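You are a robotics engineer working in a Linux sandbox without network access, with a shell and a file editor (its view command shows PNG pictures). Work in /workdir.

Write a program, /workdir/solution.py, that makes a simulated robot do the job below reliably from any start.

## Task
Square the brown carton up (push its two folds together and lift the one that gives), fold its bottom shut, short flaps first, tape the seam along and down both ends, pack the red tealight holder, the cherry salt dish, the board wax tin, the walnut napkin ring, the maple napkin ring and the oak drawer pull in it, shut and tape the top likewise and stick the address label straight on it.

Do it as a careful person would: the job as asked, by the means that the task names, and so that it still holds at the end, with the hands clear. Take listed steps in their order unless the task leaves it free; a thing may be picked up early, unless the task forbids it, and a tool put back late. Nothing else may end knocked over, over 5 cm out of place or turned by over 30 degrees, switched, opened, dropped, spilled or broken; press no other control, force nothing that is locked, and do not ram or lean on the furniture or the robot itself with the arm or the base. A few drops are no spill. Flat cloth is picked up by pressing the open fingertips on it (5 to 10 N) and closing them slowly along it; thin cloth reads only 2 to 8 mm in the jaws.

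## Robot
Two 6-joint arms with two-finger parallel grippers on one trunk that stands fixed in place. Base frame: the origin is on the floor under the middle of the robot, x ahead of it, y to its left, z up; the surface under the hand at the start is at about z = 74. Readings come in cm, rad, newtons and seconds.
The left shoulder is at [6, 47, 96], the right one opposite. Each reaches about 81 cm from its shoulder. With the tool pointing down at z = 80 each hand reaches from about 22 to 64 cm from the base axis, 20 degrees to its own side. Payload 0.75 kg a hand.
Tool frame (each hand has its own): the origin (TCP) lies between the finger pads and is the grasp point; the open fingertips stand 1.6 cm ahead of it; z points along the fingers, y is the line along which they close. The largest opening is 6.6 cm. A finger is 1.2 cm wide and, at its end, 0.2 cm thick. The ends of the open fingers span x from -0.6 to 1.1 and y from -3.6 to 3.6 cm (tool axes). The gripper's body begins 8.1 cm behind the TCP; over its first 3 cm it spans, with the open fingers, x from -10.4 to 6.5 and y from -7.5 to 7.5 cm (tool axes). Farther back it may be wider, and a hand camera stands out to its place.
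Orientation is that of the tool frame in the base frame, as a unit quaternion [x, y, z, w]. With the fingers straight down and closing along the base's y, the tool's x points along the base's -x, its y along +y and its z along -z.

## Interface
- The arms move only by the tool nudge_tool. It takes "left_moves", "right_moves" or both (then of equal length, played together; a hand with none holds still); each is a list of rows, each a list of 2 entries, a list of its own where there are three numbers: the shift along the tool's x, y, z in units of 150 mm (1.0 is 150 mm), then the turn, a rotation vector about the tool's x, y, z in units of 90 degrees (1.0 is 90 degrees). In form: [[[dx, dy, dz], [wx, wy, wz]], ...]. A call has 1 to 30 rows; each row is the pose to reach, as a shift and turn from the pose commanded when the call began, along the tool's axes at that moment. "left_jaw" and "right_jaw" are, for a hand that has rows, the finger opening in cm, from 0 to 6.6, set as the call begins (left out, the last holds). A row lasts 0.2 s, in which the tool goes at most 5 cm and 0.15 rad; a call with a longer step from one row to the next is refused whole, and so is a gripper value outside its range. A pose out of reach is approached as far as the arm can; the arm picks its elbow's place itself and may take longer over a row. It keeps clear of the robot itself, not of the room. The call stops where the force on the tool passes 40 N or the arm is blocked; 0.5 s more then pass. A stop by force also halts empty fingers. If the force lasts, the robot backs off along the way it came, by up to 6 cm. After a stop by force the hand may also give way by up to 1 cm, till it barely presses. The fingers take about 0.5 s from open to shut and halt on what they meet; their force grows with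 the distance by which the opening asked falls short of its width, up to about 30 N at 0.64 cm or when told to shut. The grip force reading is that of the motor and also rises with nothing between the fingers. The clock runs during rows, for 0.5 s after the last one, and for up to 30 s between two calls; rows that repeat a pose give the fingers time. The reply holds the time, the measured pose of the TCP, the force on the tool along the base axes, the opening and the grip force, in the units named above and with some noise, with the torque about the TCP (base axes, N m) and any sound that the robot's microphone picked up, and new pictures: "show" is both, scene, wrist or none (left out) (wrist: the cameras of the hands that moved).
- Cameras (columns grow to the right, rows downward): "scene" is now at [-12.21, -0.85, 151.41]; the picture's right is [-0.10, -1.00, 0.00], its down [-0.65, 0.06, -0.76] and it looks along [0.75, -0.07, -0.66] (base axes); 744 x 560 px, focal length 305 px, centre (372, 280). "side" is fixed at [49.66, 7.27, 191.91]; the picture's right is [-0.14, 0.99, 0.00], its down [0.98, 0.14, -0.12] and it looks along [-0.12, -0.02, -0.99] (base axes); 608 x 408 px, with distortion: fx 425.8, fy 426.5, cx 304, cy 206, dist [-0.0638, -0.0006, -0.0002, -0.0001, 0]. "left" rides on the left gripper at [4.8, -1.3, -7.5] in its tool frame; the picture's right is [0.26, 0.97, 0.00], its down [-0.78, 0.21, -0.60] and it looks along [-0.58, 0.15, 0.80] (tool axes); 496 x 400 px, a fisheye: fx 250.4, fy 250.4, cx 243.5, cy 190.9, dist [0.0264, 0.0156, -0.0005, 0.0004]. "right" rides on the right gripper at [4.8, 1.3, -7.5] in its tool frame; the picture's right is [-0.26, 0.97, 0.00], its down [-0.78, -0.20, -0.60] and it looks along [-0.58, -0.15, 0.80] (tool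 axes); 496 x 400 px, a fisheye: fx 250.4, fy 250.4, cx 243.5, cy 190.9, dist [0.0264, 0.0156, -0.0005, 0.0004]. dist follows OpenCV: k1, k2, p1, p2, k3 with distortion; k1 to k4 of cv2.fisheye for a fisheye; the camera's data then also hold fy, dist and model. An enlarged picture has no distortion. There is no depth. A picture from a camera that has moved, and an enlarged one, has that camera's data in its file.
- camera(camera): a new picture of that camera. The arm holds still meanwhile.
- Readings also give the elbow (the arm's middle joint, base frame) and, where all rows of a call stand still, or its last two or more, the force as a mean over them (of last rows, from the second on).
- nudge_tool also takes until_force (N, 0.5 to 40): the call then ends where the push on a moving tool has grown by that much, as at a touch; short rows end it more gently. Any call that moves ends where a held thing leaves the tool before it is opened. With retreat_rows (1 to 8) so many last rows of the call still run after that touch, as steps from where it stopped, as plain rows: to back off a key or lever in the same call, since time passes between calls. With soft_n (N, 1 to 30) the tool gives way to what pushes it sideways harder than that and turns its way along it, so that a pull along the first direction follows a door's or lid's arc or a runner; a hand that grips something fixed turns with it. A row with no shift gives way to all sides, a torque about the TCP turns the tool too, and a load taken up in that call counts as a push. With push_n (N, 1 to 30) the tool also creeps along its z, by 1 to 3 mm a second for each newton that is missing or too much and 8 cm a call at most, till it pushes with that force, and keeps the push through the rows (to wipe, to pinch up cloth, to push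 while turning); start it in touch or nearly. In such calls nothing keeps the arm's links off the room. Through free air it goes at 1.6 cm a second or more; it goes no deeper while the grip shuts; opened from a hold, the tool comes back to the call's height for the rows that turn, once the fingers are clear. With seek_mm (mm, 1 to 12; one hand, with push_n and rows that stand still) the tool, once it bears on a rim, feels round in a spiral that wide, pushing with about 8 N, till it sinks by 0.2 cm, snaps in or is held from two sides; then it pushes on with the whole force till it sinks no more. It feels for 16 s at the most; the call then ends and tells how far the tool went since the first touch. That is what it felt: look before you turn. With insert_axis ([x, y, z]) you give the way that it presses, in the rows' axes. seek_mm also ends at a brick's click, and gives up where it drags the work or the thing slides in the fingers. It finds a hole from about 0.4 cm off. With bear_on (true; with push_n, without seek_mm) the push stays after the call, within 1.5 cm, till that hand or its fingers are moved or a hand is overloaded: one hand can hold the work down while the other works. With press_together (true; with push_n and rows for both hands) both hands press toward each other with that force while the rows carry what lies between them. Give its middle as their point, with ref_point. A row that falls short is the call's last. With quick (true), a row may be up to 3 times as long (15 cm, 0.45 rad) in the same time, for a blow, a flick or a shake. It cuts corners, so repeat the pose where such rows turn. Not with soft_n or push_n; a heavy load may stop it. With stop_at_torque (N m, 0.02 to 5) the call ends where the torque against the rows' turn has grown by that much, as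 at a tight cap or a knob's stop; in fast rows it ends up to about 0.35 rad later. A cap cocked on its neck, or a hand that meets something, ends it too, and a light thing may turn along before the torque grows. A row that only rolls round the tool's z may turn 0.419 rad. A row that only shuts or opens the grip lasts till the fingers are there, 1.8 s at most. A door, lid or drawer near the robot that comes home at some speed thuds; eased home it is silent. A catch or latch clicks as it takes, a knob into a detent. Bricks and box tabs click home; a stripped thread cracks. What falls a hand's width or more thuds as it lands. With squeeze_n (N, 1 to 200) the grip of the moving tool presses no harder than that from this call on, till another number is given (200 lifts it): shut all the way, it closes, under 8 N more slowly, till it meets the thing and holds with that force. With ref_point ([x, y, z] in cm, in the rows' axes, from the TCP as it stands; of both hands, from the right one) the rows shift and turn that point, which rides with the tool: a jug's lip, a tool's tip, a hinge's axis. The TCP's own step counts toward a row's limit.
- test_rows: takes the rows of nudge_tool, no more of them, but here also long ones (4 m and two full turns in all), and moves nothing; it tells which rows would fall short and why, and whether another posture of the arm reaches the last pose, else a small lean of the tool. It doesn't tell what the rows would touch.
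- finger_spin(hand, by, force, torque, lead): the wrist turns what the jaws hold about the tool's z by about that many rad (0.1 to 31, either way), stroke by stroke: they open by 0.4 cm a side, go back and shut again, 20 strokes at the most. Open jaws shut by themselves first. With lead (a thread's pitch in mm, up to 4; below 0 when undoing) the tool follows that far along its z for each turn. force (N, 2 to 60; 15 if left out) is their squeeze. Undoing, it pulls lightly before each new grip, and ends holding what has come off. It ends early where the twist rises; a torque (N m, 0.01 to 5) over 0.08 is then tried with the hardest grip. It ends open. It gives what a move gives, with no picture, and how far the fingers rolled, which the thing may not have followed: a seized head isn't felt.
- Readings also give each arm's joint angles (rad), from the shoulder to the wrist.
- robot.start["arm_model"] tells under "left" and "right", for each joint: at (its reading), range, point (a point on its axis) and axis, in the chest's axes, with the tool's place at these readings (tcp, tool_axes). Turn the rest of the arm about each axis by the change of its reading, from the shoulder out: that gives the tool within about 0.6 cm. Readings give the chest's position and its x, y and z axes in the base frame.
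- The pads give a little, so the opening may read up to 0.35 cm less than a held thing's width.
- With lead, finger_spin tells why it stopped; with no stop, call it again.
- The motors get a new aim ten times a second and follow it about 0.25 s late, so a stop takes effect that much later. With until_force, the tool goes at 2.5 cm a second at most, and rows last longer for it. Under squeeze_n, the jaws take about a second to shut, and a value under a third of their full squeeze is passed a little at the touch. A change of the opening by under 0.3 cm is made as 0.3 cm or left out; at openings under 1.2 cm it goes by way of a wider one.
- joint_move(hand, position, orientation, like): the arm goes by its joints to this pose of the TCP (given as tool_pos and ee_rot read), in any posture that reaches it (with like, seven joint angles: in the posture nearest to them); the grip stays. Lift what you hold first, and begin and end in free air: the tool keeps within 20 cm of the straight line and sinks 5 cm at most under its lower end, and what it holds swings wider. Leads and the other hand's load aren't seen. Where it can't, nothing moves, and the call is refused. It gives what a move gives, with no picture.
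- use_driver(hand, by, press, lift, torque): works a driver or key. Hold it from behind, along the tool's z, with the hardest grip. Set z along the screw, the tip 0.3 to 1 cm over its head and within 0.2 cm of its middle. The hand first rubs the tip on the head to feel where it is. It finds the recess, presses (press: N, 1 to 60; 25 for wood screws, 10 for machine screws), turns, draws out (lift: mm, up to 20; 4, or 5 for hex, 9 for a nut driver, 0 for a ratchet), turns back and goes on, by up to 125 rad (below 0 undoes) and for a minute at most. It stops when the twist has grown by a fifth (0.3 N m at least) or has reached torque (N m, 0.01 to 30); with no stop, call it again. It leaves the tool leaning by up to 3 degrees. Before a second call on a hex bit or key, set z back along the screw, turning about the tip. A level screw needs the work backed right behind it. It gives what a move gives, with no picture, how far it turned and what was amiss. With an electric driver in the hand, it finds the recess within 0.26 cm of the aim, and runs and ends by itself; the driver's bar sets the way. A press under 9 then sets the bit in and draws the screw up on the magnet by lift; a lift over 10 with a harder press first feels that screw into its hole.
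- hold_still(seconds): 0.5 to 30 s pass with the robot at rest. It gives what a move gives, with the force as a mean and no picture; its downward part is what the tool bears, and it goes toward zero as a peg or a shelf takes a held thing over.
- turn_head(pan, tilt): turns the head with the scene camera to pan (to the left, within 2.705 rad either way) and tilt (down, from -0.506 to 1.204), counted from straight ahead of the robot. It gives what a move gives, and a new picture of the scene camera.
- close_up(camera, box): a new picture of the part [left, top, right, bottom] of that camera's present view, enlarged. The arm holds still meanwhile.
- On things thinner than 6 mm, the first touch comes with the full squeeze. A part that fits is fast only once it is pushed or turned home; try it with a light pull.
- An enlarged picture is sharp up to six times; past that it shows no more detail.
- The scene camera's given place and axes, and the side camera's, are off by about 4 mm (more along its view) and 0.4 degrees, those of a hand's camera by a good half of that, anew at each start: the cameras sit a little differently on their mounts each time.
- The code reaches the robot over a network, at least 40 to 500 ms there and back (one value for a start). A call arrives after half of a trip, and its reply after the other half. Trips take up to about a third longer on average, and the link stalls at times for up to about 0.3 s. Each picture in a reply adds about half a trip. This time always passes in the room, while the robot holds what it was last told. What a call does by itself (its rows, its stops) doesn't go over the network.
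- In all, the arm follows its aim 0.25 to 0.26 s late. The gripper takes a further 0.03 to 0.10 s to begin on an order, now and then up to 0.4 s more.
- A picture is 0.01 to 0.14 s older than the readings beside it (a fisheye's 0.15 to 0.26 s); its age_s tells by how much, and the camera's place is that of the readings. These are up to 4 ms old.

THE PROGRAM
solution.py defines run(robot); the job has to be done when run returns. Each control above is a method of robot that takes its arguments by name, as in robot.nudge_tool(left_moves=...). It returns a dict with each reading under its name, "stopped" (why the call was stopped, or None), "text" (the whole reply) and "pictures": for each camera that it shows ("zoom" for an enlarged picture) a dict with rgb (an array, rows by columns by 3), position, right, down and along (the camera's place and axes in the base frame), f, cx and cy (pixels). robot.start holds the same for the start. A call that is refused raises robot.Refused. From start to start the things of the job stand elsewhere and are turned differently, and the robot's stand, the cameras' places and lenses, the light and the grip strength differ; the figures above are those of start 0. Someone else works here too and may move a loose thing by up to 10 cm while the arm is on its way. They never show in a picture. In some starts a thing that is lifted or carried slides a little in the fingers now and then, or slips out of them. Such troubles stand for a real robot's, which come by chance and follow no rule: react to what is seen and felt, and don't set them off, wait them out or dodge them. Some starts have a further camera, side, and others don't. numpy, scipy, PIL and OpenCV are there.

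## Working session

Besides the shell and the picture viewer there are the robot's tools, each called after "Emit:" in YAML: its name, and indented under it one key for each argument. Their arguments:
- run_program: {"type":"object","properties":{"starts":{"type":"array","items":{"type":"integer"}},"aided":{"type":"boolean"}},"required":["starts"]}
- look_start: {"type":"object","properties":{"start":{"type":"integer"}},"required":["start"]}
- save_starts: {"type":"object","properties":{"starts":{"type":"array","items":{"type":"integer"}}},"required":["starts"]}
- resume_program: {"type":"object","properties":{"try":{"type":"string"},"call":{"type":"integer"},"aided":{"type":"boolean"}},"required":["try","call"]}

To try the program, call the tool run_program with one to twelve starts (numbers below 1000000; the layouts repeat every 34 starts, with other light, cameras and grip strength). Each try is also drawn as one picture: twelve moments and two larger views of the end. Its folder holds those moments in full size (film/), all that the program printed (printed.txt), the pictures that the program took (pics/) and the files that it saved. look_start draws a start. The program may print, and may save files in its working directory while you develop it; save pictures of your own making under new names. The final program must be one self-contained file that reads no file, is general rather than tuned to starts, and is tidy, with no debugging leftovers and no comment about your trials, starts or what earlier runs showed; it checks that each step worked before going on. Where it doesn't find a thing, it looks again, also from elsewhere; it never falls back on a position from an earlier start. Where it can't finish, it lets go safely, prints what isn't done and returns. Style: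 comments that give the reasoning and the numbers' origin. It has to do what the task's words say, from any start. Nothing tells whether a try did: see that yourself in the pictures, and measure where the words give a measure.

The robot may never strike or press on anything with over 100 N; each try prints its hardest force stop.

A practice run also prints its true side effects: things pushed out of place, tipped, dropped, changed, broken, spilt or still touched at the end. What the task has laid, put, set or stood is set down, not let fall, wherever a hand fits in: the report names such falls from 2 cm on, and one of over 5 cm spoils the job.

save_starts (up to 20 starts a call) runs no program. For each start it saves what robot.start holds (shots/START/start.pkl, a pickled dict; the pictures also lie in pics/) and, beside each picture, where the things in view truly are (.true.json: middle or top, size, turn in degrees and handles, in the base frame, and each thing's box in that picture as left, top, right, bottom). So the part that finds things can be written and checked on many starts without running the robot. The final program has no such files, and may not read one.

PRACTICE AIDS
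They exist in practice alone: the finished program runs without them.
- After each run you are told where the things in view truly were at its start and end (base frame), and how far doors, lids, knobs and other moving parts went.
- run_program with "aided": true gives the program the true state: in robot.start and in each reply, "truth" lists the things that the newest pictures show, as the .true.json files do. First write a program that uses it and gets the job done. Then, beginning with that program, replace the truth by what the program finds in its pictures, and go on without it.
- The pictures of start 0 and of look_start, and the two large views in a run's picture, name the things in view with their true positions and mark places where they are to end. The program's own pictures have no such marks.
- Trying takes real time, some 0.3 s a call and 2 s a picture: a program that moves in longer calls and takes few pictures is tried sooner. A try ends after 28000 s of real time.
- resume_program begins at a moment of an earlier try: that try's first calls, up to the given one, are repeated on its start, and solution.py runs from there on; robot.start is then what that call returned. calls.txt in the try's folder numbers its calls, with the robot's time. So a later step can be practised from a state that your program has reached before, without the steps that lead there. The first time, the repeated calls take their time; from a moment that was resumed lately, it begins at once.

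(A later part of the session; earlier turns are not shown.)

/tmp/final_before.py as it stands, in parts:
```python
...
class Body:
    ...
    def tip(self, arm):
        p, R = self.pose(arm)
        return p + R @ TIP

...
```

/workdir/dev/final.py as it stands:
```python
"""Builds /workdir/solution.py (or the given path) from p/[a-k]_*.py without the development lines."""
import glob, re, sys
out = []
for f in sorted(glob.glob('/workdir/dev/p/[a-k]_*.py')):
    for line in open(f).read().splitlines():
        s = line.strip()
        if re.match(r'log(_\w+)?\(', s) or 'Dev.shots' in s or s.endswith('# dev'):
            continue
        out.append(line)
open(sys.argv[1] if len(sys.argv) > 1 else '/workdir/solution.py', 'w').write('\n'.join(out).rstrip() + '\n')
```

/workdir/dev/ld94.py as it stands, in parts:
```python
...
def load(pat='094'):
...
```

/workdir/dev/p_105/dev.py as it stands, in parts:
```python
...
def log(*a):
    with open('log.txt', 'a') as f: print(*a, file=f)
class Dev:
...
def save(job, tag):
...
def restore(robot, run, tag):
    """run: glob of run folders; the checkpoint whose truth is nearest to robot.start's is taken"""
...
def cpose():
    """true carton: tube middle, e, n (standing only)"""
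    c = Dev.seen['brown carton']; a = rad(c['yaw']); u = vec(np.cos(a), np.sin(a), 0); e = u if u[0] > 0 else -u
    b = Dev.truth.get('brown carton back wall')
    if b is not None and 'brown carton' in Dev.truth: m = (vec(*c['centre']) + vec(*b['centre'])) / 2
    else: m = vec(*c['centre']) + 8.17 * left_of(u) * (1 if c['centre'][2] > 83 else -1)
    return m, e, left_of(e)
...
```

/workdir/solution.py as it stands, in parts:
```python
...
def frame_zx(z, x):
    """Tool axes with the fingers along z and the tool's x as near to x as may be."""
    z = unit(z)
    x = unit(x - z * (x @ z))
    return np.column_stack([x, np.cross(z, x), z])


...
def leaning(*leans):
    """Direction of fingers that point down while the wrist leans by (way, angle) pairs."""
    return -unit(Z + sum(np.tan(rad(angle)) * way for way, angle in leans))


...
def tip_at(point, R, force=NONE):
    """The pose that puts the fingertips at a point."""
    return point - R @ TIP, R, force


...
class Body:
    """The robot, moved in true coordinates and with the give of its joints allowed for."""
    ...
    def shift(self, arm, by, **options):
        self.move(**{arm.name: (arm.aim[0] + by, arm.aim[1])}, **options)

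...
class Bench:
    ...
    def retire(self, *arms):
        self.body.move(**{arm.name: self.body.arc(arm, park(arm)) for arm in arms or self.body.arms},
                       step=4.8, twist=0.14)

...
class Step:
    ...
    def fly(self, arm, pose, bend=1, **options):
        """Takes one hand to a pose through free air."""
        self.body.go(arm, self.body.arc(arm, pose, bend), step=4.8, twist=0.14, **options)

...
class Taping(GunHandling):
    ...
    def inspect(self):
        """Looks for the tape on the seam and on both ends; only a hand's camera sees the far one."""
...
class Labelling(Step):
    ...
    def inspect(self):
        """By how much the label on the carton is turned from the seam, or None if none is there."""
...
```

View /workdir/runs/105_start100/film.png

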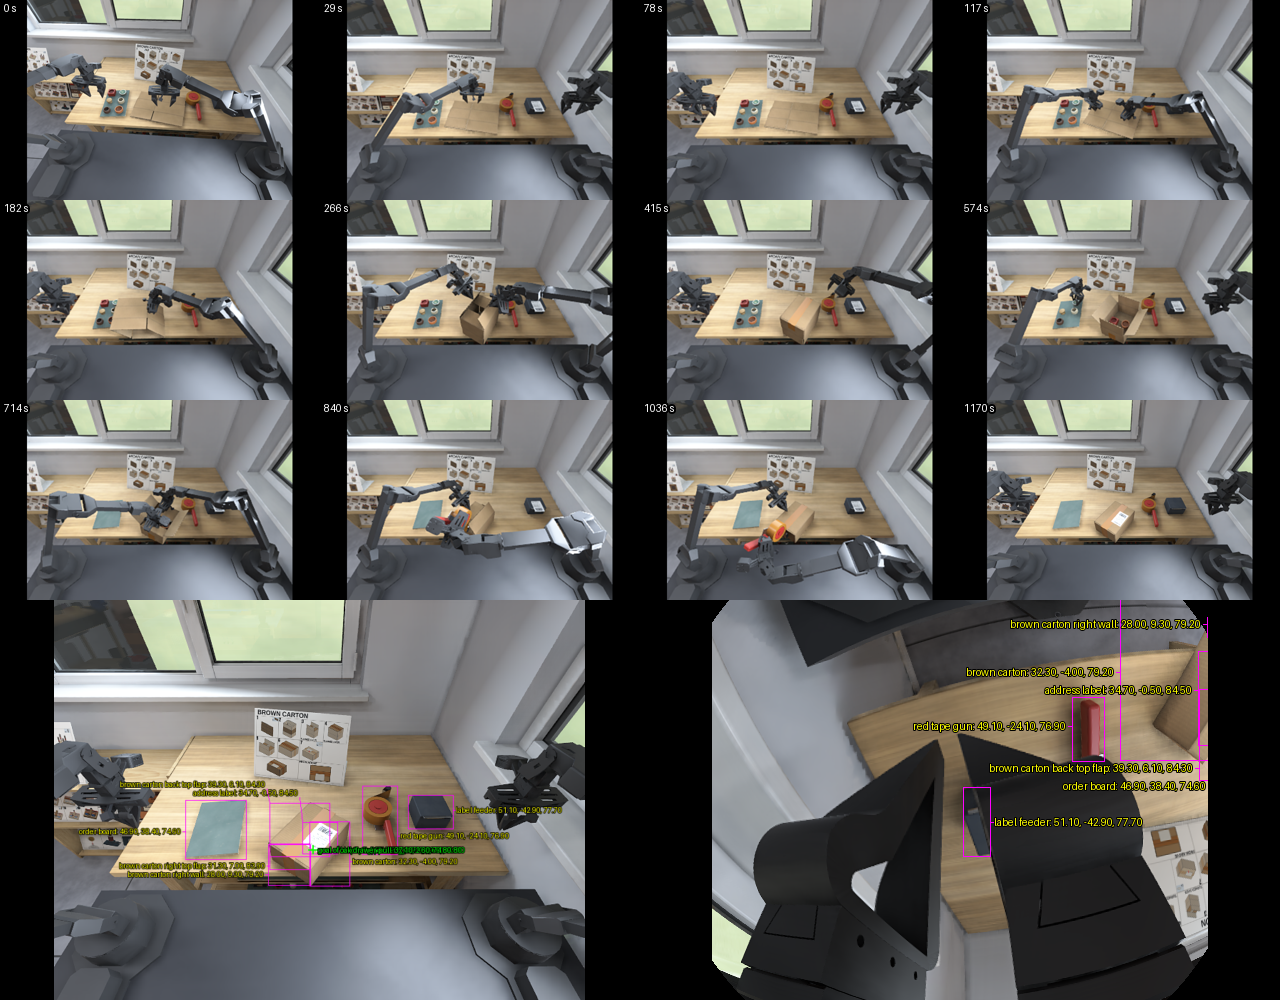

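```bash
cd /workdir; cat runs/105_start101/pics/178_zoom.json | cut -c1-500; cat > dev/proof.py <<'EOF'
"""proof.py RUN start... : per try, the last bottom and top tape inspections (scene + far end), the packed carton and the label"""
import sys, glob, json, numpy as np
from PIL import Image, ImageDraw
run, starts = sys.argv[1], sys.argv[2:]
W, H = 320, 250
sheet = Image.new('RGB', (5 * W, H * len(starts)))
for r, s in enumerate(starts):
    fs = sorted(glob.glob(f'/workdir/runs/{run}_start{s}/pics/*_zoom.png'), key=lambda f: int(f.split('/')[-1].split('_')[0]))
    cams = [json.load(open(f[:-4] + '.json')) for f in fs]
    pos = [np.array(c.get('position') or c.get('pos')) for c in cams]
    far = [i for i, (c, p) in enumerate(zip(cams, pos)) if p[2] < 125 and p[1] < 5 and c['along'][0] < -0.1]
    bottom = [i for i in far if pos[i][2] > 98]; top = [i for i in far if pos[i][2] <= 98]
    pick = [bottom[-1] - 1, bottom[-1], top[-1] - 1, top[-1], len(fs) - 1]
    print(s, 'bottom inspections', len(bottom), 'top', len(top), [fs[i].split('/')[-1][:3] for i in pick])
    for c, i in enumerate(pick):
        im = Image.open(fs[i]).convert('RGB').resize((W, H), Image.LANCZOS)
        ImageDraw.Draw(im).text((3, 3), f'{s} ' + ['bottom', 'bottom far', 'top', 'top far', 'end'][c], fill=(255, 255, 0)); sheet.paste(im, (c * W, r * H))
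sheet.save(f'/tmp/proof_{starts[0]}.png')
EOF
python3 dev/proof.py 105 100 101 102 103; python3 dev/proof.py 105 104 105 106 107; python3 dev/proof.py 105 108 109 110 111
```

```text
{"position": [-12.57, -0.01, 150.7], "right": [-0.0006, -1.0, 0.0], "down": [-0.7162, 0.0004, -0.6979], "along": [0.6979, -0.0004, -0.7162], "f": 1649.8, "cx": -137.3, "cy": 125.5, "age_s": 0.054}
100 bottom inspections 1 top 2 ['224', '227', '526', '529', '572']
101 bottom inspections 1 top 1 ['224', '227', '428', '431', '474']
102 bottom inspections 1 top 1 ['212', '216', '436', '439', '482']
103 bottom inspections 1 top 1 ['209', '213', '417', '421', '453']
104 bottom inspections 1 top 1 ['211', '214', '419', '423', '465']
105 bottom inspections 1 top 1 ['220', '223', '440', '443', '486']
106 bottom inspections 1 top 1 ['215', '219', '422', '425', '468']
107 bottom inspections 1 top 1 ['211', '215', '432', '435', '467']
108 bottom inspections 1 top 1 ['217', '221', '445', '448', '481']
109 bottom inspections 1 top 1 ['211', '215', '419', '423', '465']
110 bottom inspections 1 top 1 ['219', '223', '427', '431', '473']
111 bottom inspections 1 top 1 ['205', '209', '414', '417', '449']
```

View /tmp/proof_100.png

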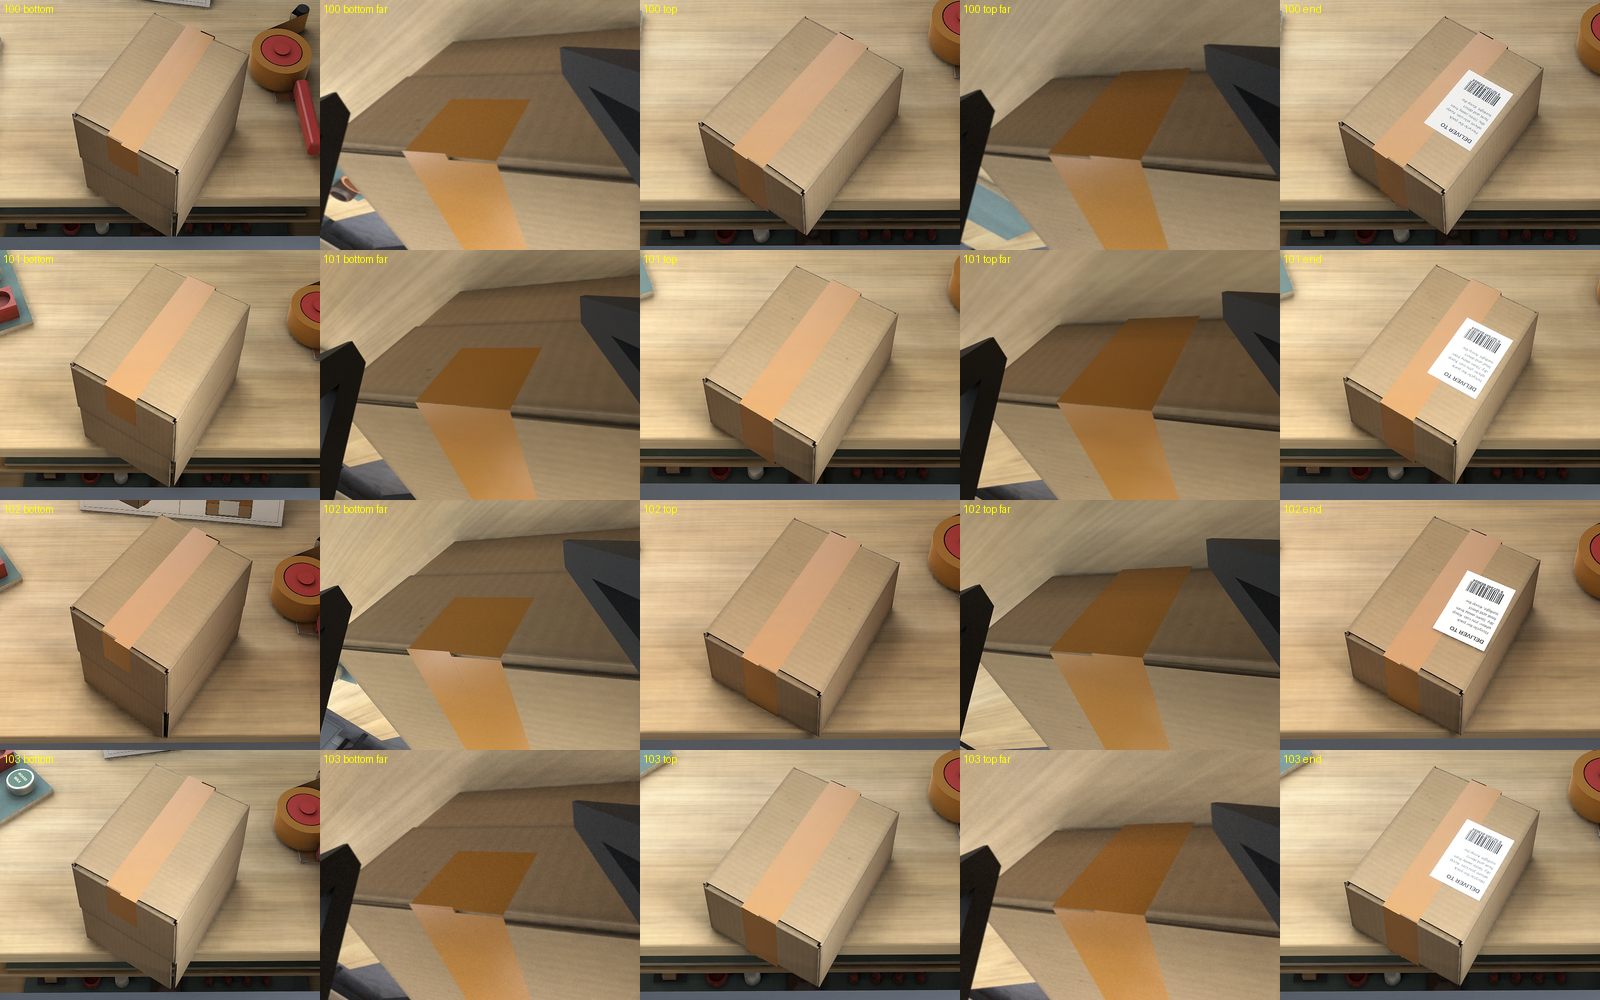

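View /tmp/proof_104.png

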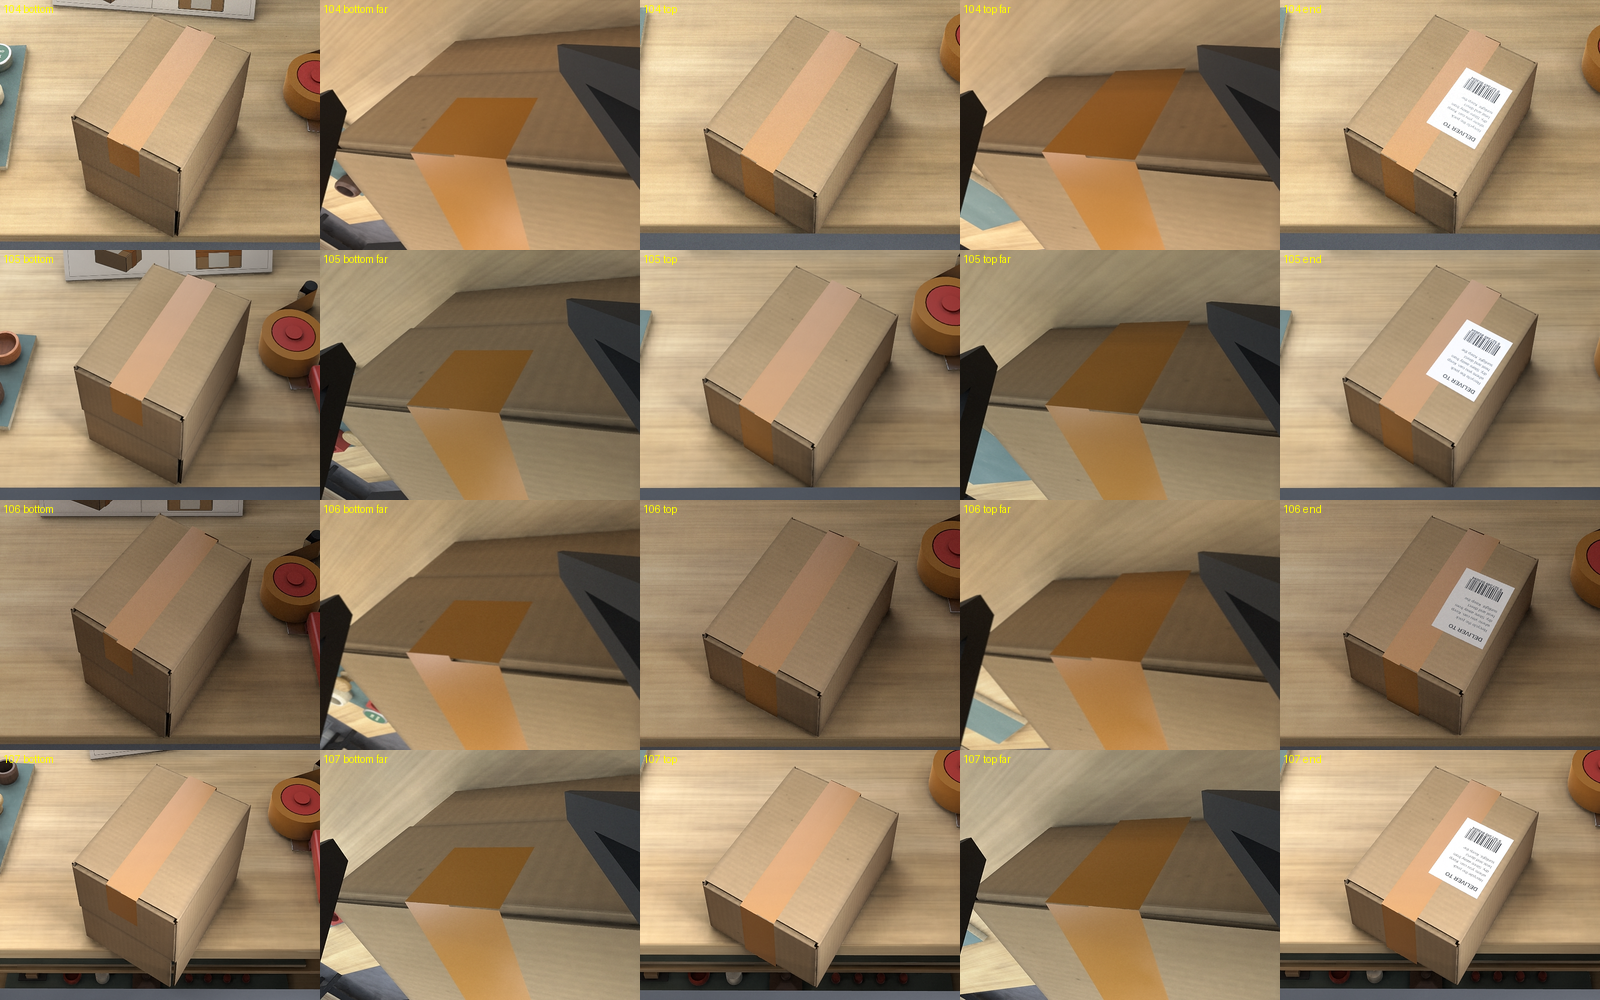

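View /tmp/proof_108.png

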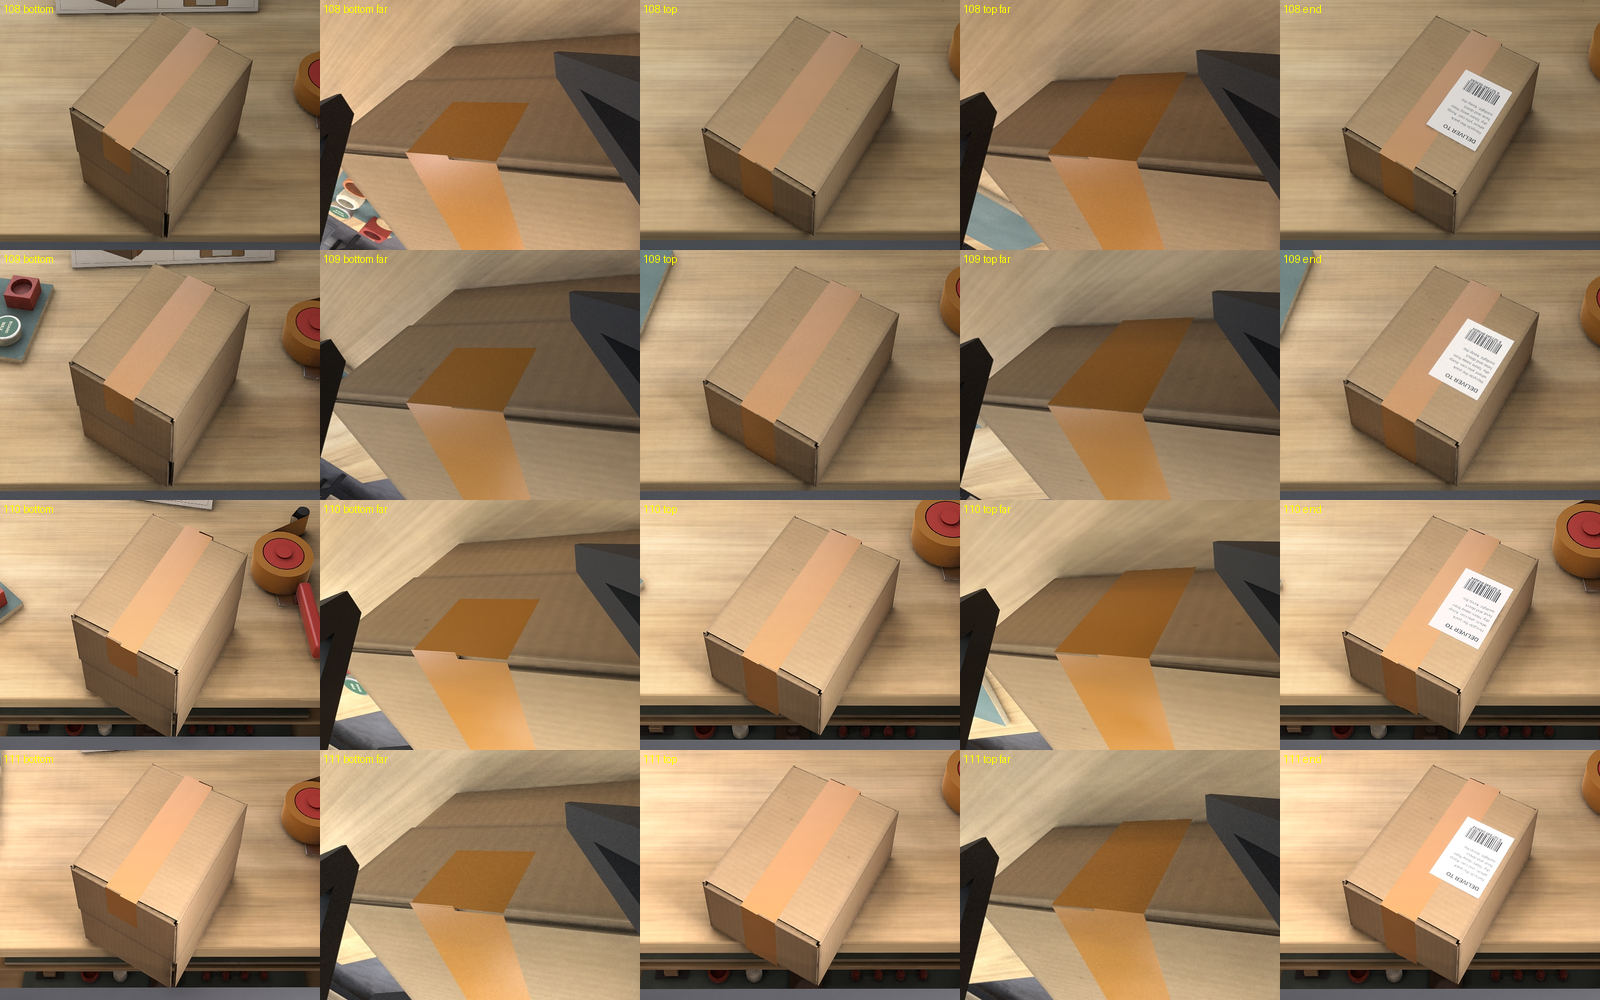

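```bash
cd /workdir; python3 - <<'EOF'
import glob
from PIL import Image, ImageDraw
S=[102,108,110,101,100,106]
sheet=Image.new('RGB',(1500,1000))
for i,s in enumerate(S):
    f=sorted(glob.glob(f'runs/105_start{s}/pics/*_zoom.png'),key=lambda f:int(f.split('/')[-1].split('_')[0]))[-1]
    im=Image.open(f).convert('RGB'); w,h=im.size
    c=im.crop((int(.42*w),int(.24*h),int(.42*w)+int(.42*h)+15,int(.66*h)+15)).resize((500,500),Image.LANCZOS)
    ImageDraw.Draw(c).text((4,4),str(s),fill=(255,255,0)); sheet.paste(c,(500*(i%3),500*(i//3)))
sheet.save('/tmp/lab.png'); print(w,h)
EOF
grep -h "stuck:" runs/104_*/log.txt runs/093_*/log.txt | cut -c1-110; python3 - <<'EOF'
import pickle,glob
for f in sorted(glob.glob('/workdir/runs/104_*/ck_label.pkl'))[:12]:
    raw,n,seen=pickle.load(open(f,'rb')); t=seen['address label']; print(f.split('/')[-2],{k:t[k] for k in t if k not in('name','box','handles')})
EOF
```

```text
744 560
  [423] stuck: label -0.3,-3.8,0.2 yaw 0 tilt 0 lag -0.1,-0.1,-0.1 w 0.82 C 35.7,-1.3,5.2 y-31 t90 w89
  [409] stuck: label -0.1,-4.2,0.1 yaw 2 tilt 0 lag -0.2,-0.1,-0.2 w 0.84 C 36.0,-0.8,5.2 y-30 t90 w89
  [430] stuck: label -0.1,-4.1,0.1 yaw 0 tilt 0 lag -0.1,-0.0,-0.1 w 0.81 C 35.9,-0.9,5.2 y-31 t90 w90
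  [436] stuck: label 0.0,-4.2,0.1 yaw 1 tilt 0 lag -0.2,-0.1,-0.2 w 0.84 C 35.4,-1.3,5.2 y-30 t90 w90
  [439] stuck: label -0.1,-4.2,0.1 yaw 0 tilt 0 lag -0.1,-0.2,-0.2 w 0.81 C 37.2,1.1,5.2 y-26 t90 w89
  [429] stuck: label -0.2,-4.0,0.1 yaw 0 tilt 0 lag -0.1,-0.1,-0.1 w 0.84 C 36.4,-1.6,5.2 y-31 t90 w89
  [427] stuck: label 0.2,-4.1,0.1 yaw 0 tilt 0 lag -0.3,-0.0,-0.1 w 0.83 C 36.0,-1.2,5.2 y-33 t90 w91
  [424] stuck: label 0.1,-3.9,0.1 yaw 2 tilt 0 lag -0.2,-0.1,-0.1 w 0.84 C 36.1,-0.5,5.2 y-28 t90 w90
  [434] stuck: label -0.3,-4.2,0.1 yaw 0 tilt 0 lag -0.1,-0.0,-0.2 w 0.82 C 36.8,0.2,5.2 y-29 t90 w89
  [441] stuck: label 0.0,-4.0,0.1 yaw 3 tilt 0 lag -0.3,-0.1,-0.2 w 0.82 C 37.0,2.0,5.2 y-28 t90 w90
  [406] stuck: label -0.3,-4.1,0.2 yaw 2 tilt 0 lag -0.2,-0.0,-0.1 w 0.79 C 35.4,-0.7,5.2 y-30 t90 w90
  [420] stuck: label 0.1,-4.0,0.1 yaw 0 tilt 0 lag -0.3,-0.1,-0.1 w 0.85 C 36.0,-1.1,5.2 y-31 t90 w90
  [411] stuck: label 0.2,-4.0,0.1 yaw 0 tilt 0 lag -0.2,0.0,-0.2 w 0.82 C 40.1,-4.0,5.2 y-33 t90 w90
  [420] stuck: label -0.2,-3.8,0.2 yaw 0 tilt 0 lag -0.1,-0.1,-0.2 w 0.82 C 39.6,-2.9,5.2 y-32 t90 w90
  [406] stuck: label 0.0,-4.0,0.1 yaw -1 tilt 0 lag -0.0,-0.1,-0.2 w 0.82 C 36.7,-1.2,5.2 y-30 t90 w90
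  [413] stuck: label 0.1,-3.9,0.1 yaw -1 tilt 0 lag -0.2,-0.1,-0.2 w 0.82 C 35.8,-1.0,5.2 y-29 t90 w90
  [418] stuck: label 0.0,-4.0,0.1 yaw 0 tilt 0 lag 0.1,-0.3,-0.2 w 0.84 C 37.3,-0.3,5.2 y-32 t90 w90
  [409] stuck: label -0.3,-4.1,0.1 yaw 2 tilt 0 lag -0.3,0.0,-0.2 w 0.79 C 37.2,-0.8,5.2 y-30 t90 w90
  [466] stuck: label -0.1,-4.2,0.1 yaw 2 tilt 0 lag -0.4,-0.1,-0.2 w 0.81 C 37.1,-0.5,5.2 y-33 t90 w89
  [447] stuck: label 0.1,-4.0,0.1 yaw 0 tilt 0 lag -0.2,-0.2,-0.1 w 0.81 C 40.5,-2.5,5.2 y-34 t90 w90
  [476] stuck: label -0.3,-4.2,0.1 yaw 0 tilt 0 lag -0.3,-0.1,-0.3 w 0.81 C 39.4,-2.5,5.2 y-31 t90 w90
  [409] stuck: label -0.0,-4.0,0.1 yaw -1 tilt 0 lag -0.2,0.0,-0.2 w 0.81 C 41.6,-2.6,5.2 y-29 t90 w90
  [420] stuck: label -0.1,-4.1,0.2 yaw 0 tilt 0 lag -0.3,-0.2,-0.2 w 0.82 C 37.5,-0.1,5.2 y-26 t90 w89
104_start40 {'centre': [33.5, -4.4, 84.6], 'size': [7.0, 10.0, 0.0], 'yaw': 59.0, 'tilt': 0, 'foot_top_z': [84.4, 84.7]}
104_start43 {'centre': [33.8, -4.4, 84.5], 'size': [7.0, 10.0, 0.0], 'yaw': 62.0, 'tilt': 0, 'foot_top_z': [84.4, 84.5]}
104_start46 {'centre': [33.7, -4.3, 84.5], 'size': [7.0, 10.0, 0.0], 'yaw': 59.0, 'tilt': 0, 'foot_top_z': [84.4, 84.6]}
104_start49 {'centre': [33.3, -5.0, 84.5], 'size': [7.0, 10.0, 0.0], 'yaw': 61.0, 'tilt': 0, 'foot_top_z': [84.5, 84.5]}
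104_start51 {'centre': [35.2, -2.6, 84.5], 'size': [7.0, 10.0, 0.0], 'yaw': 64.0, 'tilt': 0, 'foot_top_z': [84.4, 84.6]}
104_start52 {'centre': [34.2, -4.9, 84.5], 'size': [7.0, 10.0, 0.0], 'yaw': 59.0, 'tilt': 0, 'foot_top_z': [84.4, 84.6]}
104_start54 {'centre': [34.0, -4.8, 84.5], 'size': [7.0, 10.0, 0.0], 'yaw': 57.0, 'tilt': 0, 'foot_top_z': [84.5, 84.5]}
104_start55 {'centre': [34.4, -4.0, 84.5], 'size': [7.0, 10.0, 0.0], 'yaw': 64.0, 'tilt': 0, 'foot_top_z': [84.4, 84.5]}
104_start57 {'centre': [34.5, -3.3, 84.5], 'size': [7.0, 10.0, 0.0], 'yaw': 61.0, 'tilt': 0, 'foot_top_z': [84.4, 84.6]}
104_start58 {'centre': [35.2, -1.5, 84.5], 'size': [7.0, 10.0, 0.0], 'yaw': 65.0, 'tilt': 0, 'foot_top_z': [84.4, 84.6]}
104_start59 {'centre': [33.1, -4.1, 84.6], 'size': [7.0, 10.0, 0.0], 'yaw': 62.0, 'tilt': 0, 'foot_top_z': [84.4, 84.7]}
104_start61 {'centre': [34.0, -4.6, 84.5], 'size': [7.0, 10.0, 0.0], 'yaw': 59.0, 'tilt': 0, 'foot_top_z': [84.4, 84.5]}
```

View /tmp/lab.png

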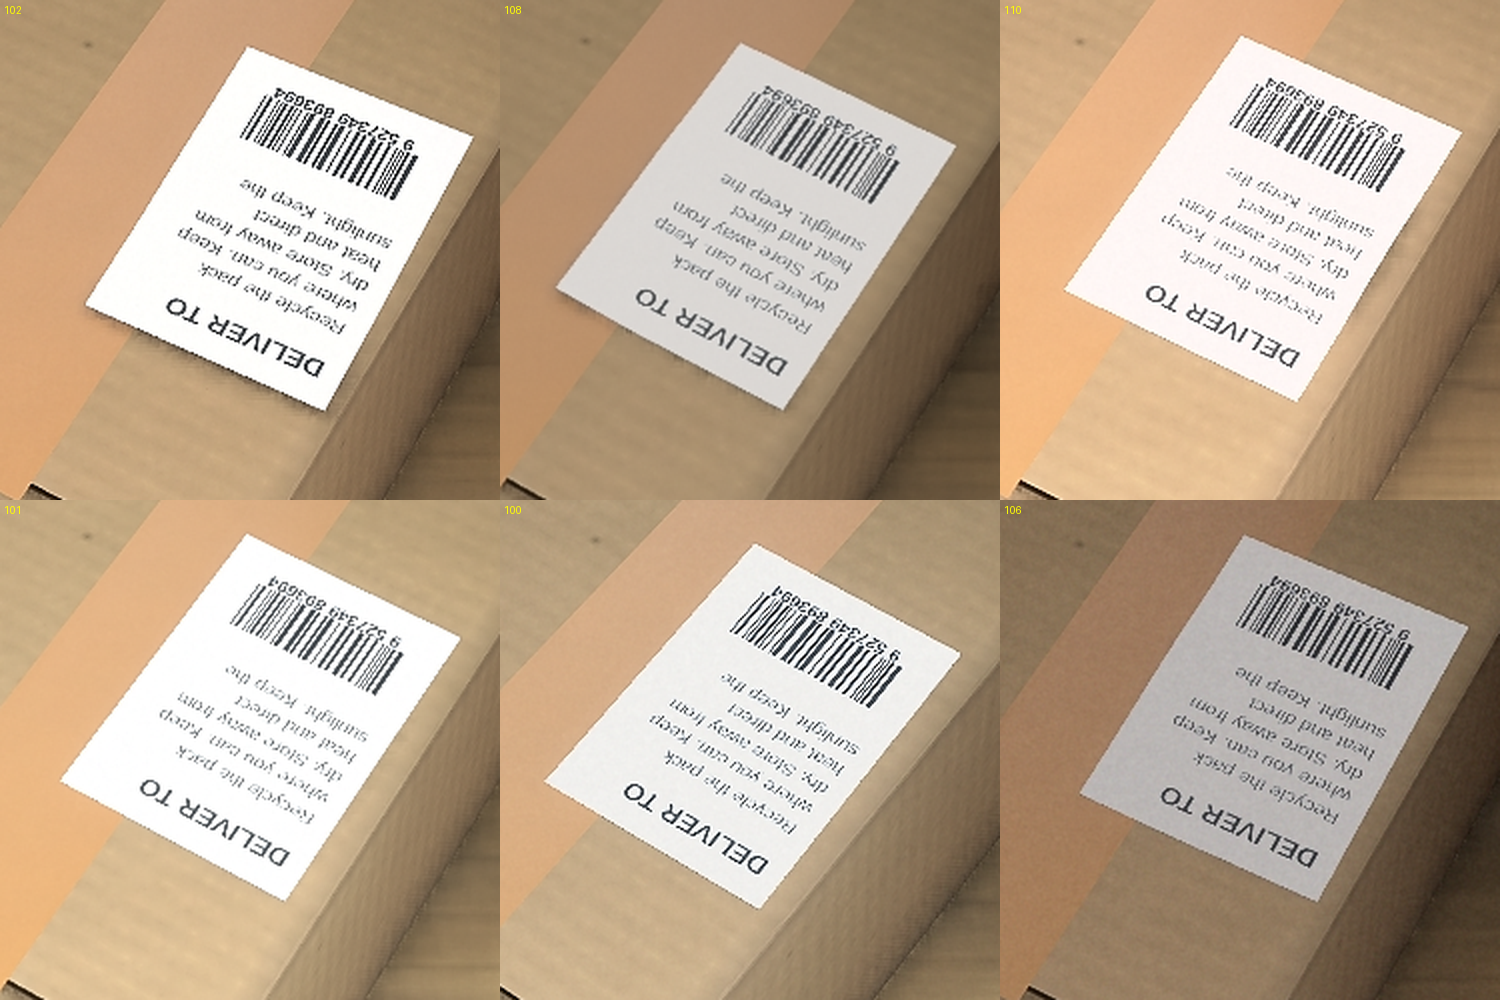

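```bash
cd /workdir; cp solution.py dev/solution_105.py
grep "==" runs/104_start40/log.txt | tail -n 3; grep "==" runs/104_start59/log.txt | tail -n 3; grep "label" runs/104_start40/log.txt | cut -c1-140; grep "label" runs/104_start59/log.txt | cut -c1-140 | tail -n 6
cd dev/p; cat > x12.py <<'EOF'
def run(robot):
    import traceback
    try:
        bench = restore(robot, '104', 'home'); Dev.tag = 'label'; lab = Labelling(bench); body = bench.body; left = body.left
        go = Body.go
        def logged(self, arm, way, **k):
            go(self, arm, way, **k); t = Dev.seen['address label']
            if t['centre'][1] > -15 and t['centre'][2] < 90:
                m, e, n = cpose(); d = self.tip(arm) - m - 5.2 * Z
                log(f'   [{Dev.n}] {arm.name[0]} tip {-d@e:.1f},{d@n:.1f},{d[2]:.2f} label', t['centre'], t['foot_top_z'], t['size'], t['tilt'], self.heard[-2:]); self.heard = []
        Body.go = logged
        lab.run()
        carton = bench.carton
        way, middle = -carton.e, carton.top - lab.ASIDE * carton.n + 0.1 * Z
        pressing = frame_zx(leaning((carton.n, 38)), -carton.n)
        lab.fly(left, tip_at(middle + 3 * way + 7 * Z + 2 * carton.n, pressing), left_jaw=0)
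        for along, F in ((4.5, 8), (3.5, 8), (2.2, 8), (0, 8), (-2.5, 8), (-4.5, 8), (4.5, 14), (2.2, 14), (0, 14)):
            spot = middle + along * way
            body.go(left, [tip_at(spot + 2 * Z, pressing), tip_at(spot + Z, pressing), tip_at(spot, pressing, F * Z)], step=1)
            body.go(left, (left.aim[0] + 2 * Z, pressing), step=1)
        body.shift(left, 12 * Z + 12 * carton.n); bench.retire(left); lab.inspect()
    except Exception: log('CRASH', traceback.format_exc())
EOF
./mk [a-k]_*.py dev.py x12.py
```

```text
== tape2 at call 393
== home at call 394
== label at call 424
== tape2 at call 376
== home at call 377
== label at call 407
  spot address label 3.0 [ 49.6 -48.5   2.6] 0.89
  spot address label 3.0 [ 49.3 -48.3   2.8] 0.92
  label at [ 49.3 -48.3   2.8] [ 15.2 -15.   30. ]
  [400] nipped: label 35.9,-32.9,-2.1 yaw 34 tilt 0 lag 0.1,0.1,0.8 w 0.0 C 35.6,-1.3,5.2 y-31 t90 w89
  [402] peeled: label 31.9,-35.7,11.9 yaw 35 tilt 37 lag -0.0,0.1,0.0 w 0.0 C 35.6,-1.3,5.2 y-31 t90 w89
  [403] parked: label 13.5,-41.7,14.5 yaw -59 tilt 90 lag -0.2,-0.3,0.2 w 0.0 C 35.6,-1.3,5.2 y-31 t90 w89
  [407] above: label -1.6,-3.8,8.8 yaw -1 tilt 43 lag -0.2,0.4,0.2 w 0.0 C 35.5,-1.2,5.2 y-31 t90 w89
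  [408] laid: label -0.7,-3.8,1.2 yaw 0 tilt 2 lag -0.1,0.3,0.2 w 0.0 C 35.6,-1.3,5.2 y-31 t90 w89
  [423] stuck: label -0.3,-3.8,0.2 yaw 0 tilt 0 lag -0.1,-0.1,-0.1 w 0.82 C 35.7,-1.3,5.2 y-31 t90 w89
  label [ 33.7  -4.7 148.8] 0.89 off -0.2
== label at call 424
  [386] parked: label 14.2,-41.3,14.6 yaw -59 tilt 92 lag -0.1,-0.1,-0.1 w 0.0 C 35.2,-0.5,5.2 y-30 t90 w90
  [390] above: label -1.4,-4.3,8.8 yaw 2 tilt 43 lag -0.1,-0.1,0.3 w 0.0 C 35.2,-0.5,5.2 y-30 t90 w90
  [391] laid: label -0.5,-4.1,1.2 yaw 2 tilt 3 lag -0.1,0.2,0.3 w 0.0 C 35.2,-0.5,5.2 y-30 t90 w90
  [406] stuck: label -0.3,-4.1,0.2 yaw 2 tilt 0 lag -0.2,-0.0,-0.1 w 0.79 C 35.4,-0.7,5.2 y-30 t90 w90
  label [ 33.9  -4.6 151.4] 0.86 off 1.8
== label at call 407
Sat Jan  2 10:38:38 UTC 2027
```

Emit:
resume_program:
  try: "104_start40"
  call: 394
  aided: true

```text
start 40: the program ran to its end; ended at 975 s after 52 calls; force stops 0; side effects: none; picture: runs/106_start40/film.png
truly, at the start (base frame, cm): brown carton middle [43.6, 8.5, 74.2], turned -82.0 degrees; red tealight holder middle [29.4, 48.3, 76.9], turned 10.0 degrees; brown carton inside top [39.2, 7.9, 82.3], turned -82.0 degrees; cherry salt dish middle [41.3, 32.8, 76.7], turned 10.0 degrees; board wax tin middle [38.1, 49.9, 76.3], turned 10.0 degrees; walnut napkin ring middle [32.6, 31.2, 76.7], turned 10.0 degrees; maple napkin ring middle [39.7, 41.3, 76.7], turned 10.0 degrees; oak drawer pull middle [31.0, 39.7, 76.9], turned 10.0 degrees; address label middle [49.2, -48.1, 81.5], turned -87.0 degrees; order board middle [35.4, 40.5, 74.6], turned 10.0 degrees; brown carton front bottom flap middle [34.6, 7.2, 74.2], turned to 0.0 degrees (shut 90.0, open 0.0); brown carton left bottom flap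 middle [34.6, 10.3, 74.8], turned to 0.0 degrees (shut 90.0, open 0.0); brown carton back bottom flap middle [36.7, -8.6, 75.1], turned to 0.0 degrees (shut 90.0, open 0.0); brown carton left wall middle [43.2, 11.4, 74.8], turned to 2.0 degrees (shut 90.0, open 0.0); brown carton back wall middle [45.8, -7.4, 75.1], turned to 178.0 degrees (shut 90.0, open 0.0); brown carton left top flap middle [51.9, 12.6, 74.8], turned to 0.0 degrees (shut 90.0, open 0.0)
truly, at the end (base frame, cm): brown carton middle [31.6, -8.4, 79.2], turned 149.0 degrees; red tealight holder middle [36.8, 2.7, 76.2], turned 60.0 degrees; brown carton inside top [35.7, -1.4, 74.8], turned 149.0 degrees; cherry salt dish middle [34.0, -5.4, 75.8], turned 25.0 degrees; board wax tin middle [31.2, 5.3, 75.9], turned 10.0 degrees; walnut napkin ring middle [44.8, -2.7, 76.2], turned 47.0 degrees; maple napkin ring middle [41.5, -8.6, 76.2], turned 48.0 degrees; oak drawer pull middle [26.3, 0.3, 76.5], turned 14.0 degrees; address label middle [33.5, -4.7, 84.5], turned 60.0 degrees; order board middle [35.4, 40.5, 74.6], turned 10.0 degrees; red tape gun middle [45.0, -29.7, 76.9], turned -11.0 degrees; label feeder middle [52.5, -47.9, 77.7], turned -87.0 degrees; brown carton front top flap middle [33.6, -4.9, 84.3], turned to 90.3 degrees (shut 90.0, open 0.0)
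truly, parts that move: brown carton front bottom flap turns from 90 (shut) to 0 (open) degrees: 0 at the start, -2.8 to 90.4 on the way, 90 at the end; brown carton left bottom flap turns from 90 (shut) to 0 (open) degrees: 0 at the start, 0 to 151.7 on the way, 89.7 at the end; brown carton back bottom flap turns from 90 (shut) to 0 (open) degrees: 0 at the start, -6 to 90.5 on the way, 90 at the end; brown carton left wall turns from 90 (shut) to 0 (open) degrees: 2 at the start, 2 to 135 on the way, 89 at the end; brown carton back wall turns from 90 (shut) to 0 (open) degrees: 178 at the start, 45 to 178 on the way, 91 at the end; brown carton left top flap turns from 90 (shut) to 0 (open) degrees: 0 at the start, 0 to 141.1 on the way, 90 at the end; brown carton front top flap turns from 90 (shut) to 0 (open) degrees: 0 at the start, -88.2 to 90.3 on the way, 90.3 at the end; brown carton back top flap turns from 90 (shut) to 0 (open) degrees: 0 at the start, -89 to 90.3 on the way, 90.2 at the end
```

```bash
cd /workdir; cut -c1-150 runs/106_start40/log.txt
```

```text
restored /workdir/runs/104_start40/ck_home.pkl 0.1
  spot address label 3.0 [ 49.3 -48.3   2.8] 0.92
  label at [ 49.3 -48.3   2.8] [ 15.2 -15.   30. ]
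  [400] nipped: label 36.0,-32.9,-2.2 yaw 36 tilt 0 lag 0.1,-0.1,0.8 w 0.03 C 35.6,-1.3,5.2 y-31 t90 w89
  [402] peeled: label 31.9,-35.4,11.9 yaw 36 tilt 36 lag -0.1,0.1,0.0 w 0.0 C 35.6,-1.3,5.2 y-31 t90 w89
  [403] parked: label 13.7,-41.7,14.4 yaw -58 tilt 91 lag -0.1,-0.4,0.1 w 0.0 C 35.6,-1.3,5.2 y-31 t90 w89
  [407] above: label -1.7,-4.0,8.7 yaw 1 tilt 44 lag -0.3,0.2,0.2 w 0.0 C 35.5,-1.2,5.2 y-31 t90 w89
   [408] r tip -3.2,-4.1,1.58 label [32.9, -4.4, 85.5] [84.5, 86.6] [7.0, 10.0, 0.0] 2 []
  [408] laid: label -0.7,-4.1,1.1 yaw 1 tilt 2 lag -0.2,0.3,0.2 w 0.0 C 35.6,-1.3,5.2 y-31 t90 w89
   [409] l tip 3.3,-2.6,7.35 label [32.9, -4.4, 85.5] [84.5, 86.6] [7.0, 10.0, 0.0] 1 []
   [410] l tip 3.7,-4.1,0.28 label [33.0, -4.4, 85.5] [84.5, 86.6] [7.0, 10.0, 0.0] 1 []
   [411] l tip 3.5,-4.2,2.05 label [33.2, -4.5, 85.5] [84.5, 86.5] [7.0, 10.0, 0.0] 2 []
   [412] l tip 1.0,-4.2,0.21 label [33.2, -4.5, 85.5] [84.5, 86.4] [7.0, 10.0, 0.0] 1 []
   [414] r tip -7.0,-4.3,6.32 label [33.4, -4.7, 84.6] [84.5, 84.8] [7.0, 10.0, 0.0] 0 []
   [417] l tip 0.7,-4.3,1.92 label [33.4, -4.7, 84.6] [84.4, 84.7] [7.0, 10.0, 0.0] 0 []
   [418] l tip -1.2,-4.3,0.21 label [33.5, -4.7, 84.6] [84.4, 84.7] [7.0, 10.0, 0.0] 0 []
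   [419] l tip -1.6,-4.3,2.21 label [33.5, -4.7, 84.6] [84.4, 84.7] [7.0, 10.0, 0.0] 0 []
   [420] l tip -3.6,-4.3,0.21 label [33.5, -4.7, 84.6] [84.4, 84.7] [7.0, 10.0, 0.0] 0 []
   [421] l tip -3.8,-4.3,2.18 label [33.5, -4.7, 84.6] [84.4, 84.7] [7.0, 10.0, 0.0] 0 []
  [423] stuck: label -0.3,-4.0,0.2 yaw 1 tilt 0 lag -0.1,-0.1,-0.1 w 0.79 C 35.8,-1.4,5.2 y-31 t90 w89
  [424] seen 35.7,-1.6,-30.9,90.0 [90 90 90 90] fit 0.42 | C 35.8,-1.4,5.2 y-31 t90 w89 t lnan rnan f90 bnan
  label [ 33.7  -4.9 150.1] 0.86 off 1.0
   [425] l tip 3.0,-2.8,7.28 label [33.5, -4.7, 84.6] [84.4, 84.7] [7.0, 10.0, 0.0] 0 []
   [426] l tip 4.6,-4.3,0.19 label [33.5, -4.7, 84.5] [84.4, 84.6] [7.0, 10.0, 0.0] 0 []
   [427] l tip 4.4,-4.3,2.30 label [33.5, -4.7, 84.5] [84.4, 84.6] [7.0, 10.0, 0.0] 0 []
   [428] l tip 3.7,-4.1,0.20 label [33.4, -4.7, 84.5] [84.4, 84.6] [7.0, 10.0, 0.0] 0 []
   [429] l tip 3.4,-4.2,2.23 label [33.5, -4.7, 84.5] [84.4, 84.6] [7.0, 10.0, 0.0] 0 []
   [430] l tip 2.3,-4.3,0.18 label [33.5, -4.7, 84.5] [84.4, 84.6] [7.0, 10.0, 0.0] 0 []
   [431] l tip 2.1,-4.3,2.31 label [33.5, -4.7, 84.5] [84.4, 84.6] [7.0, 10.0, 0.0] 0 []
   [432] l tip -0.0,-4.2,0.19 label [33.4, -4.7, 84.5] [84.4, 84.6] [7.0, 10.0, 0.0] 0 []
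   [433] l tip -0.2,-4.3,2.23 label [33.5, -4.7, 84.5] [84.4, 84.6] [7.0, 10.0, 0.0] 0 []
   [434] l tip -2.2,-4.3,0.21 label [33.4, -4.7, 84.5] [84.4, 84.6] [7.0, 10.0, 0.0] 0 []
   [435] l tip -2.5,-4.4,2.20 label [33.5, -4.7, 84.5] [84.4, 84.6] [7.0, 10.0, 0.0] 0 []
   [436] l tip -4.2,-4.4,0.21 label [33.5, -4.7, 84.5] [84.4, 84.6] [7.0, 10.0, 0.0] 0 []
   [437] l tip -4.6,-4.2,2.47 label [33.5, -4.7, 84.5] [84.4, 84.6] [7.0, 10.0, 0.0] 0 []
   [438] l tip 4.7,-4.1,0.16 label [33.5, -4.7, 84.5] [84.4, 84.6] [7.0, 10.0, 0.0] 0 []
   [439] l tip 4.4,-4.4,2.26 label [33.5, -4.7, 84.5] [84.4, 84.6] [7.0, 10.0, 0.0] 0 []
   [440] l tip 2.5,-4.2,0.19 label [33.5, -4.7, 84.5] [84.4, 84.6] [7.0, 10.0, 0.0] 0 []
   [441] l tip 2.0,-4.2,2.31 label [33.5, -4.7, 84.5] [84.4, 84.6] [7.0, 10.0, 0.0] 0 []
   [442] l tip 0.1,-4.2,0.18 label [33.5, -4.7, 84.5] [84.4, 84.6] [7.0, 10.0, 0.0] 0 []
   [443] l tip -0.3,-4.1,2.28 label [33.5, -4.7, 84.5] [84.4, 84.6] [7.0, 10.0, 0.0] 0 []
  [446] seen 35.7,-1.6,-31.0,90.0 [90 90 90 90] fit 0.41 | C 35.8,-1.4,5.2 y-31 t90 w89 t lnan rnan f90 bnan
  label [ 33.6  -4.9 150.4] 0.85 off 1.3
```

```bash
cd /workdir; cat > dev/labpic.py <<'EOF'
import glob,sys
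from PIL import Image, ImageDraw
fs=sys.argv[1:]; sheet=Image.new('RGB',(400*min(len(fs),4),400*((len(fs)+3)//4)))
for i,f in enumerate(fs):
    im=Image.open(f).convert('RGB'); w,h=im.size
    c=im.crop((int(.42*w),int(.24*h),int(.42*w)+int(.42*h)+15,int(.66*h)+15)).resize((400,400),Image.LANCZOS)
    ImageDraw.Draw(c).text((4,4),f.split('runs/')[-1],fill=(255,255,0)); sheet.paste(c,(400*(i%4),400*(i//4)))
sheet.save('/tmp/lab.png')
EOF
python3 dev/labpic.py $(ls runs/106_start40/pics/*_zoom.png | tail -n 2)
```

```text
(no output)
```

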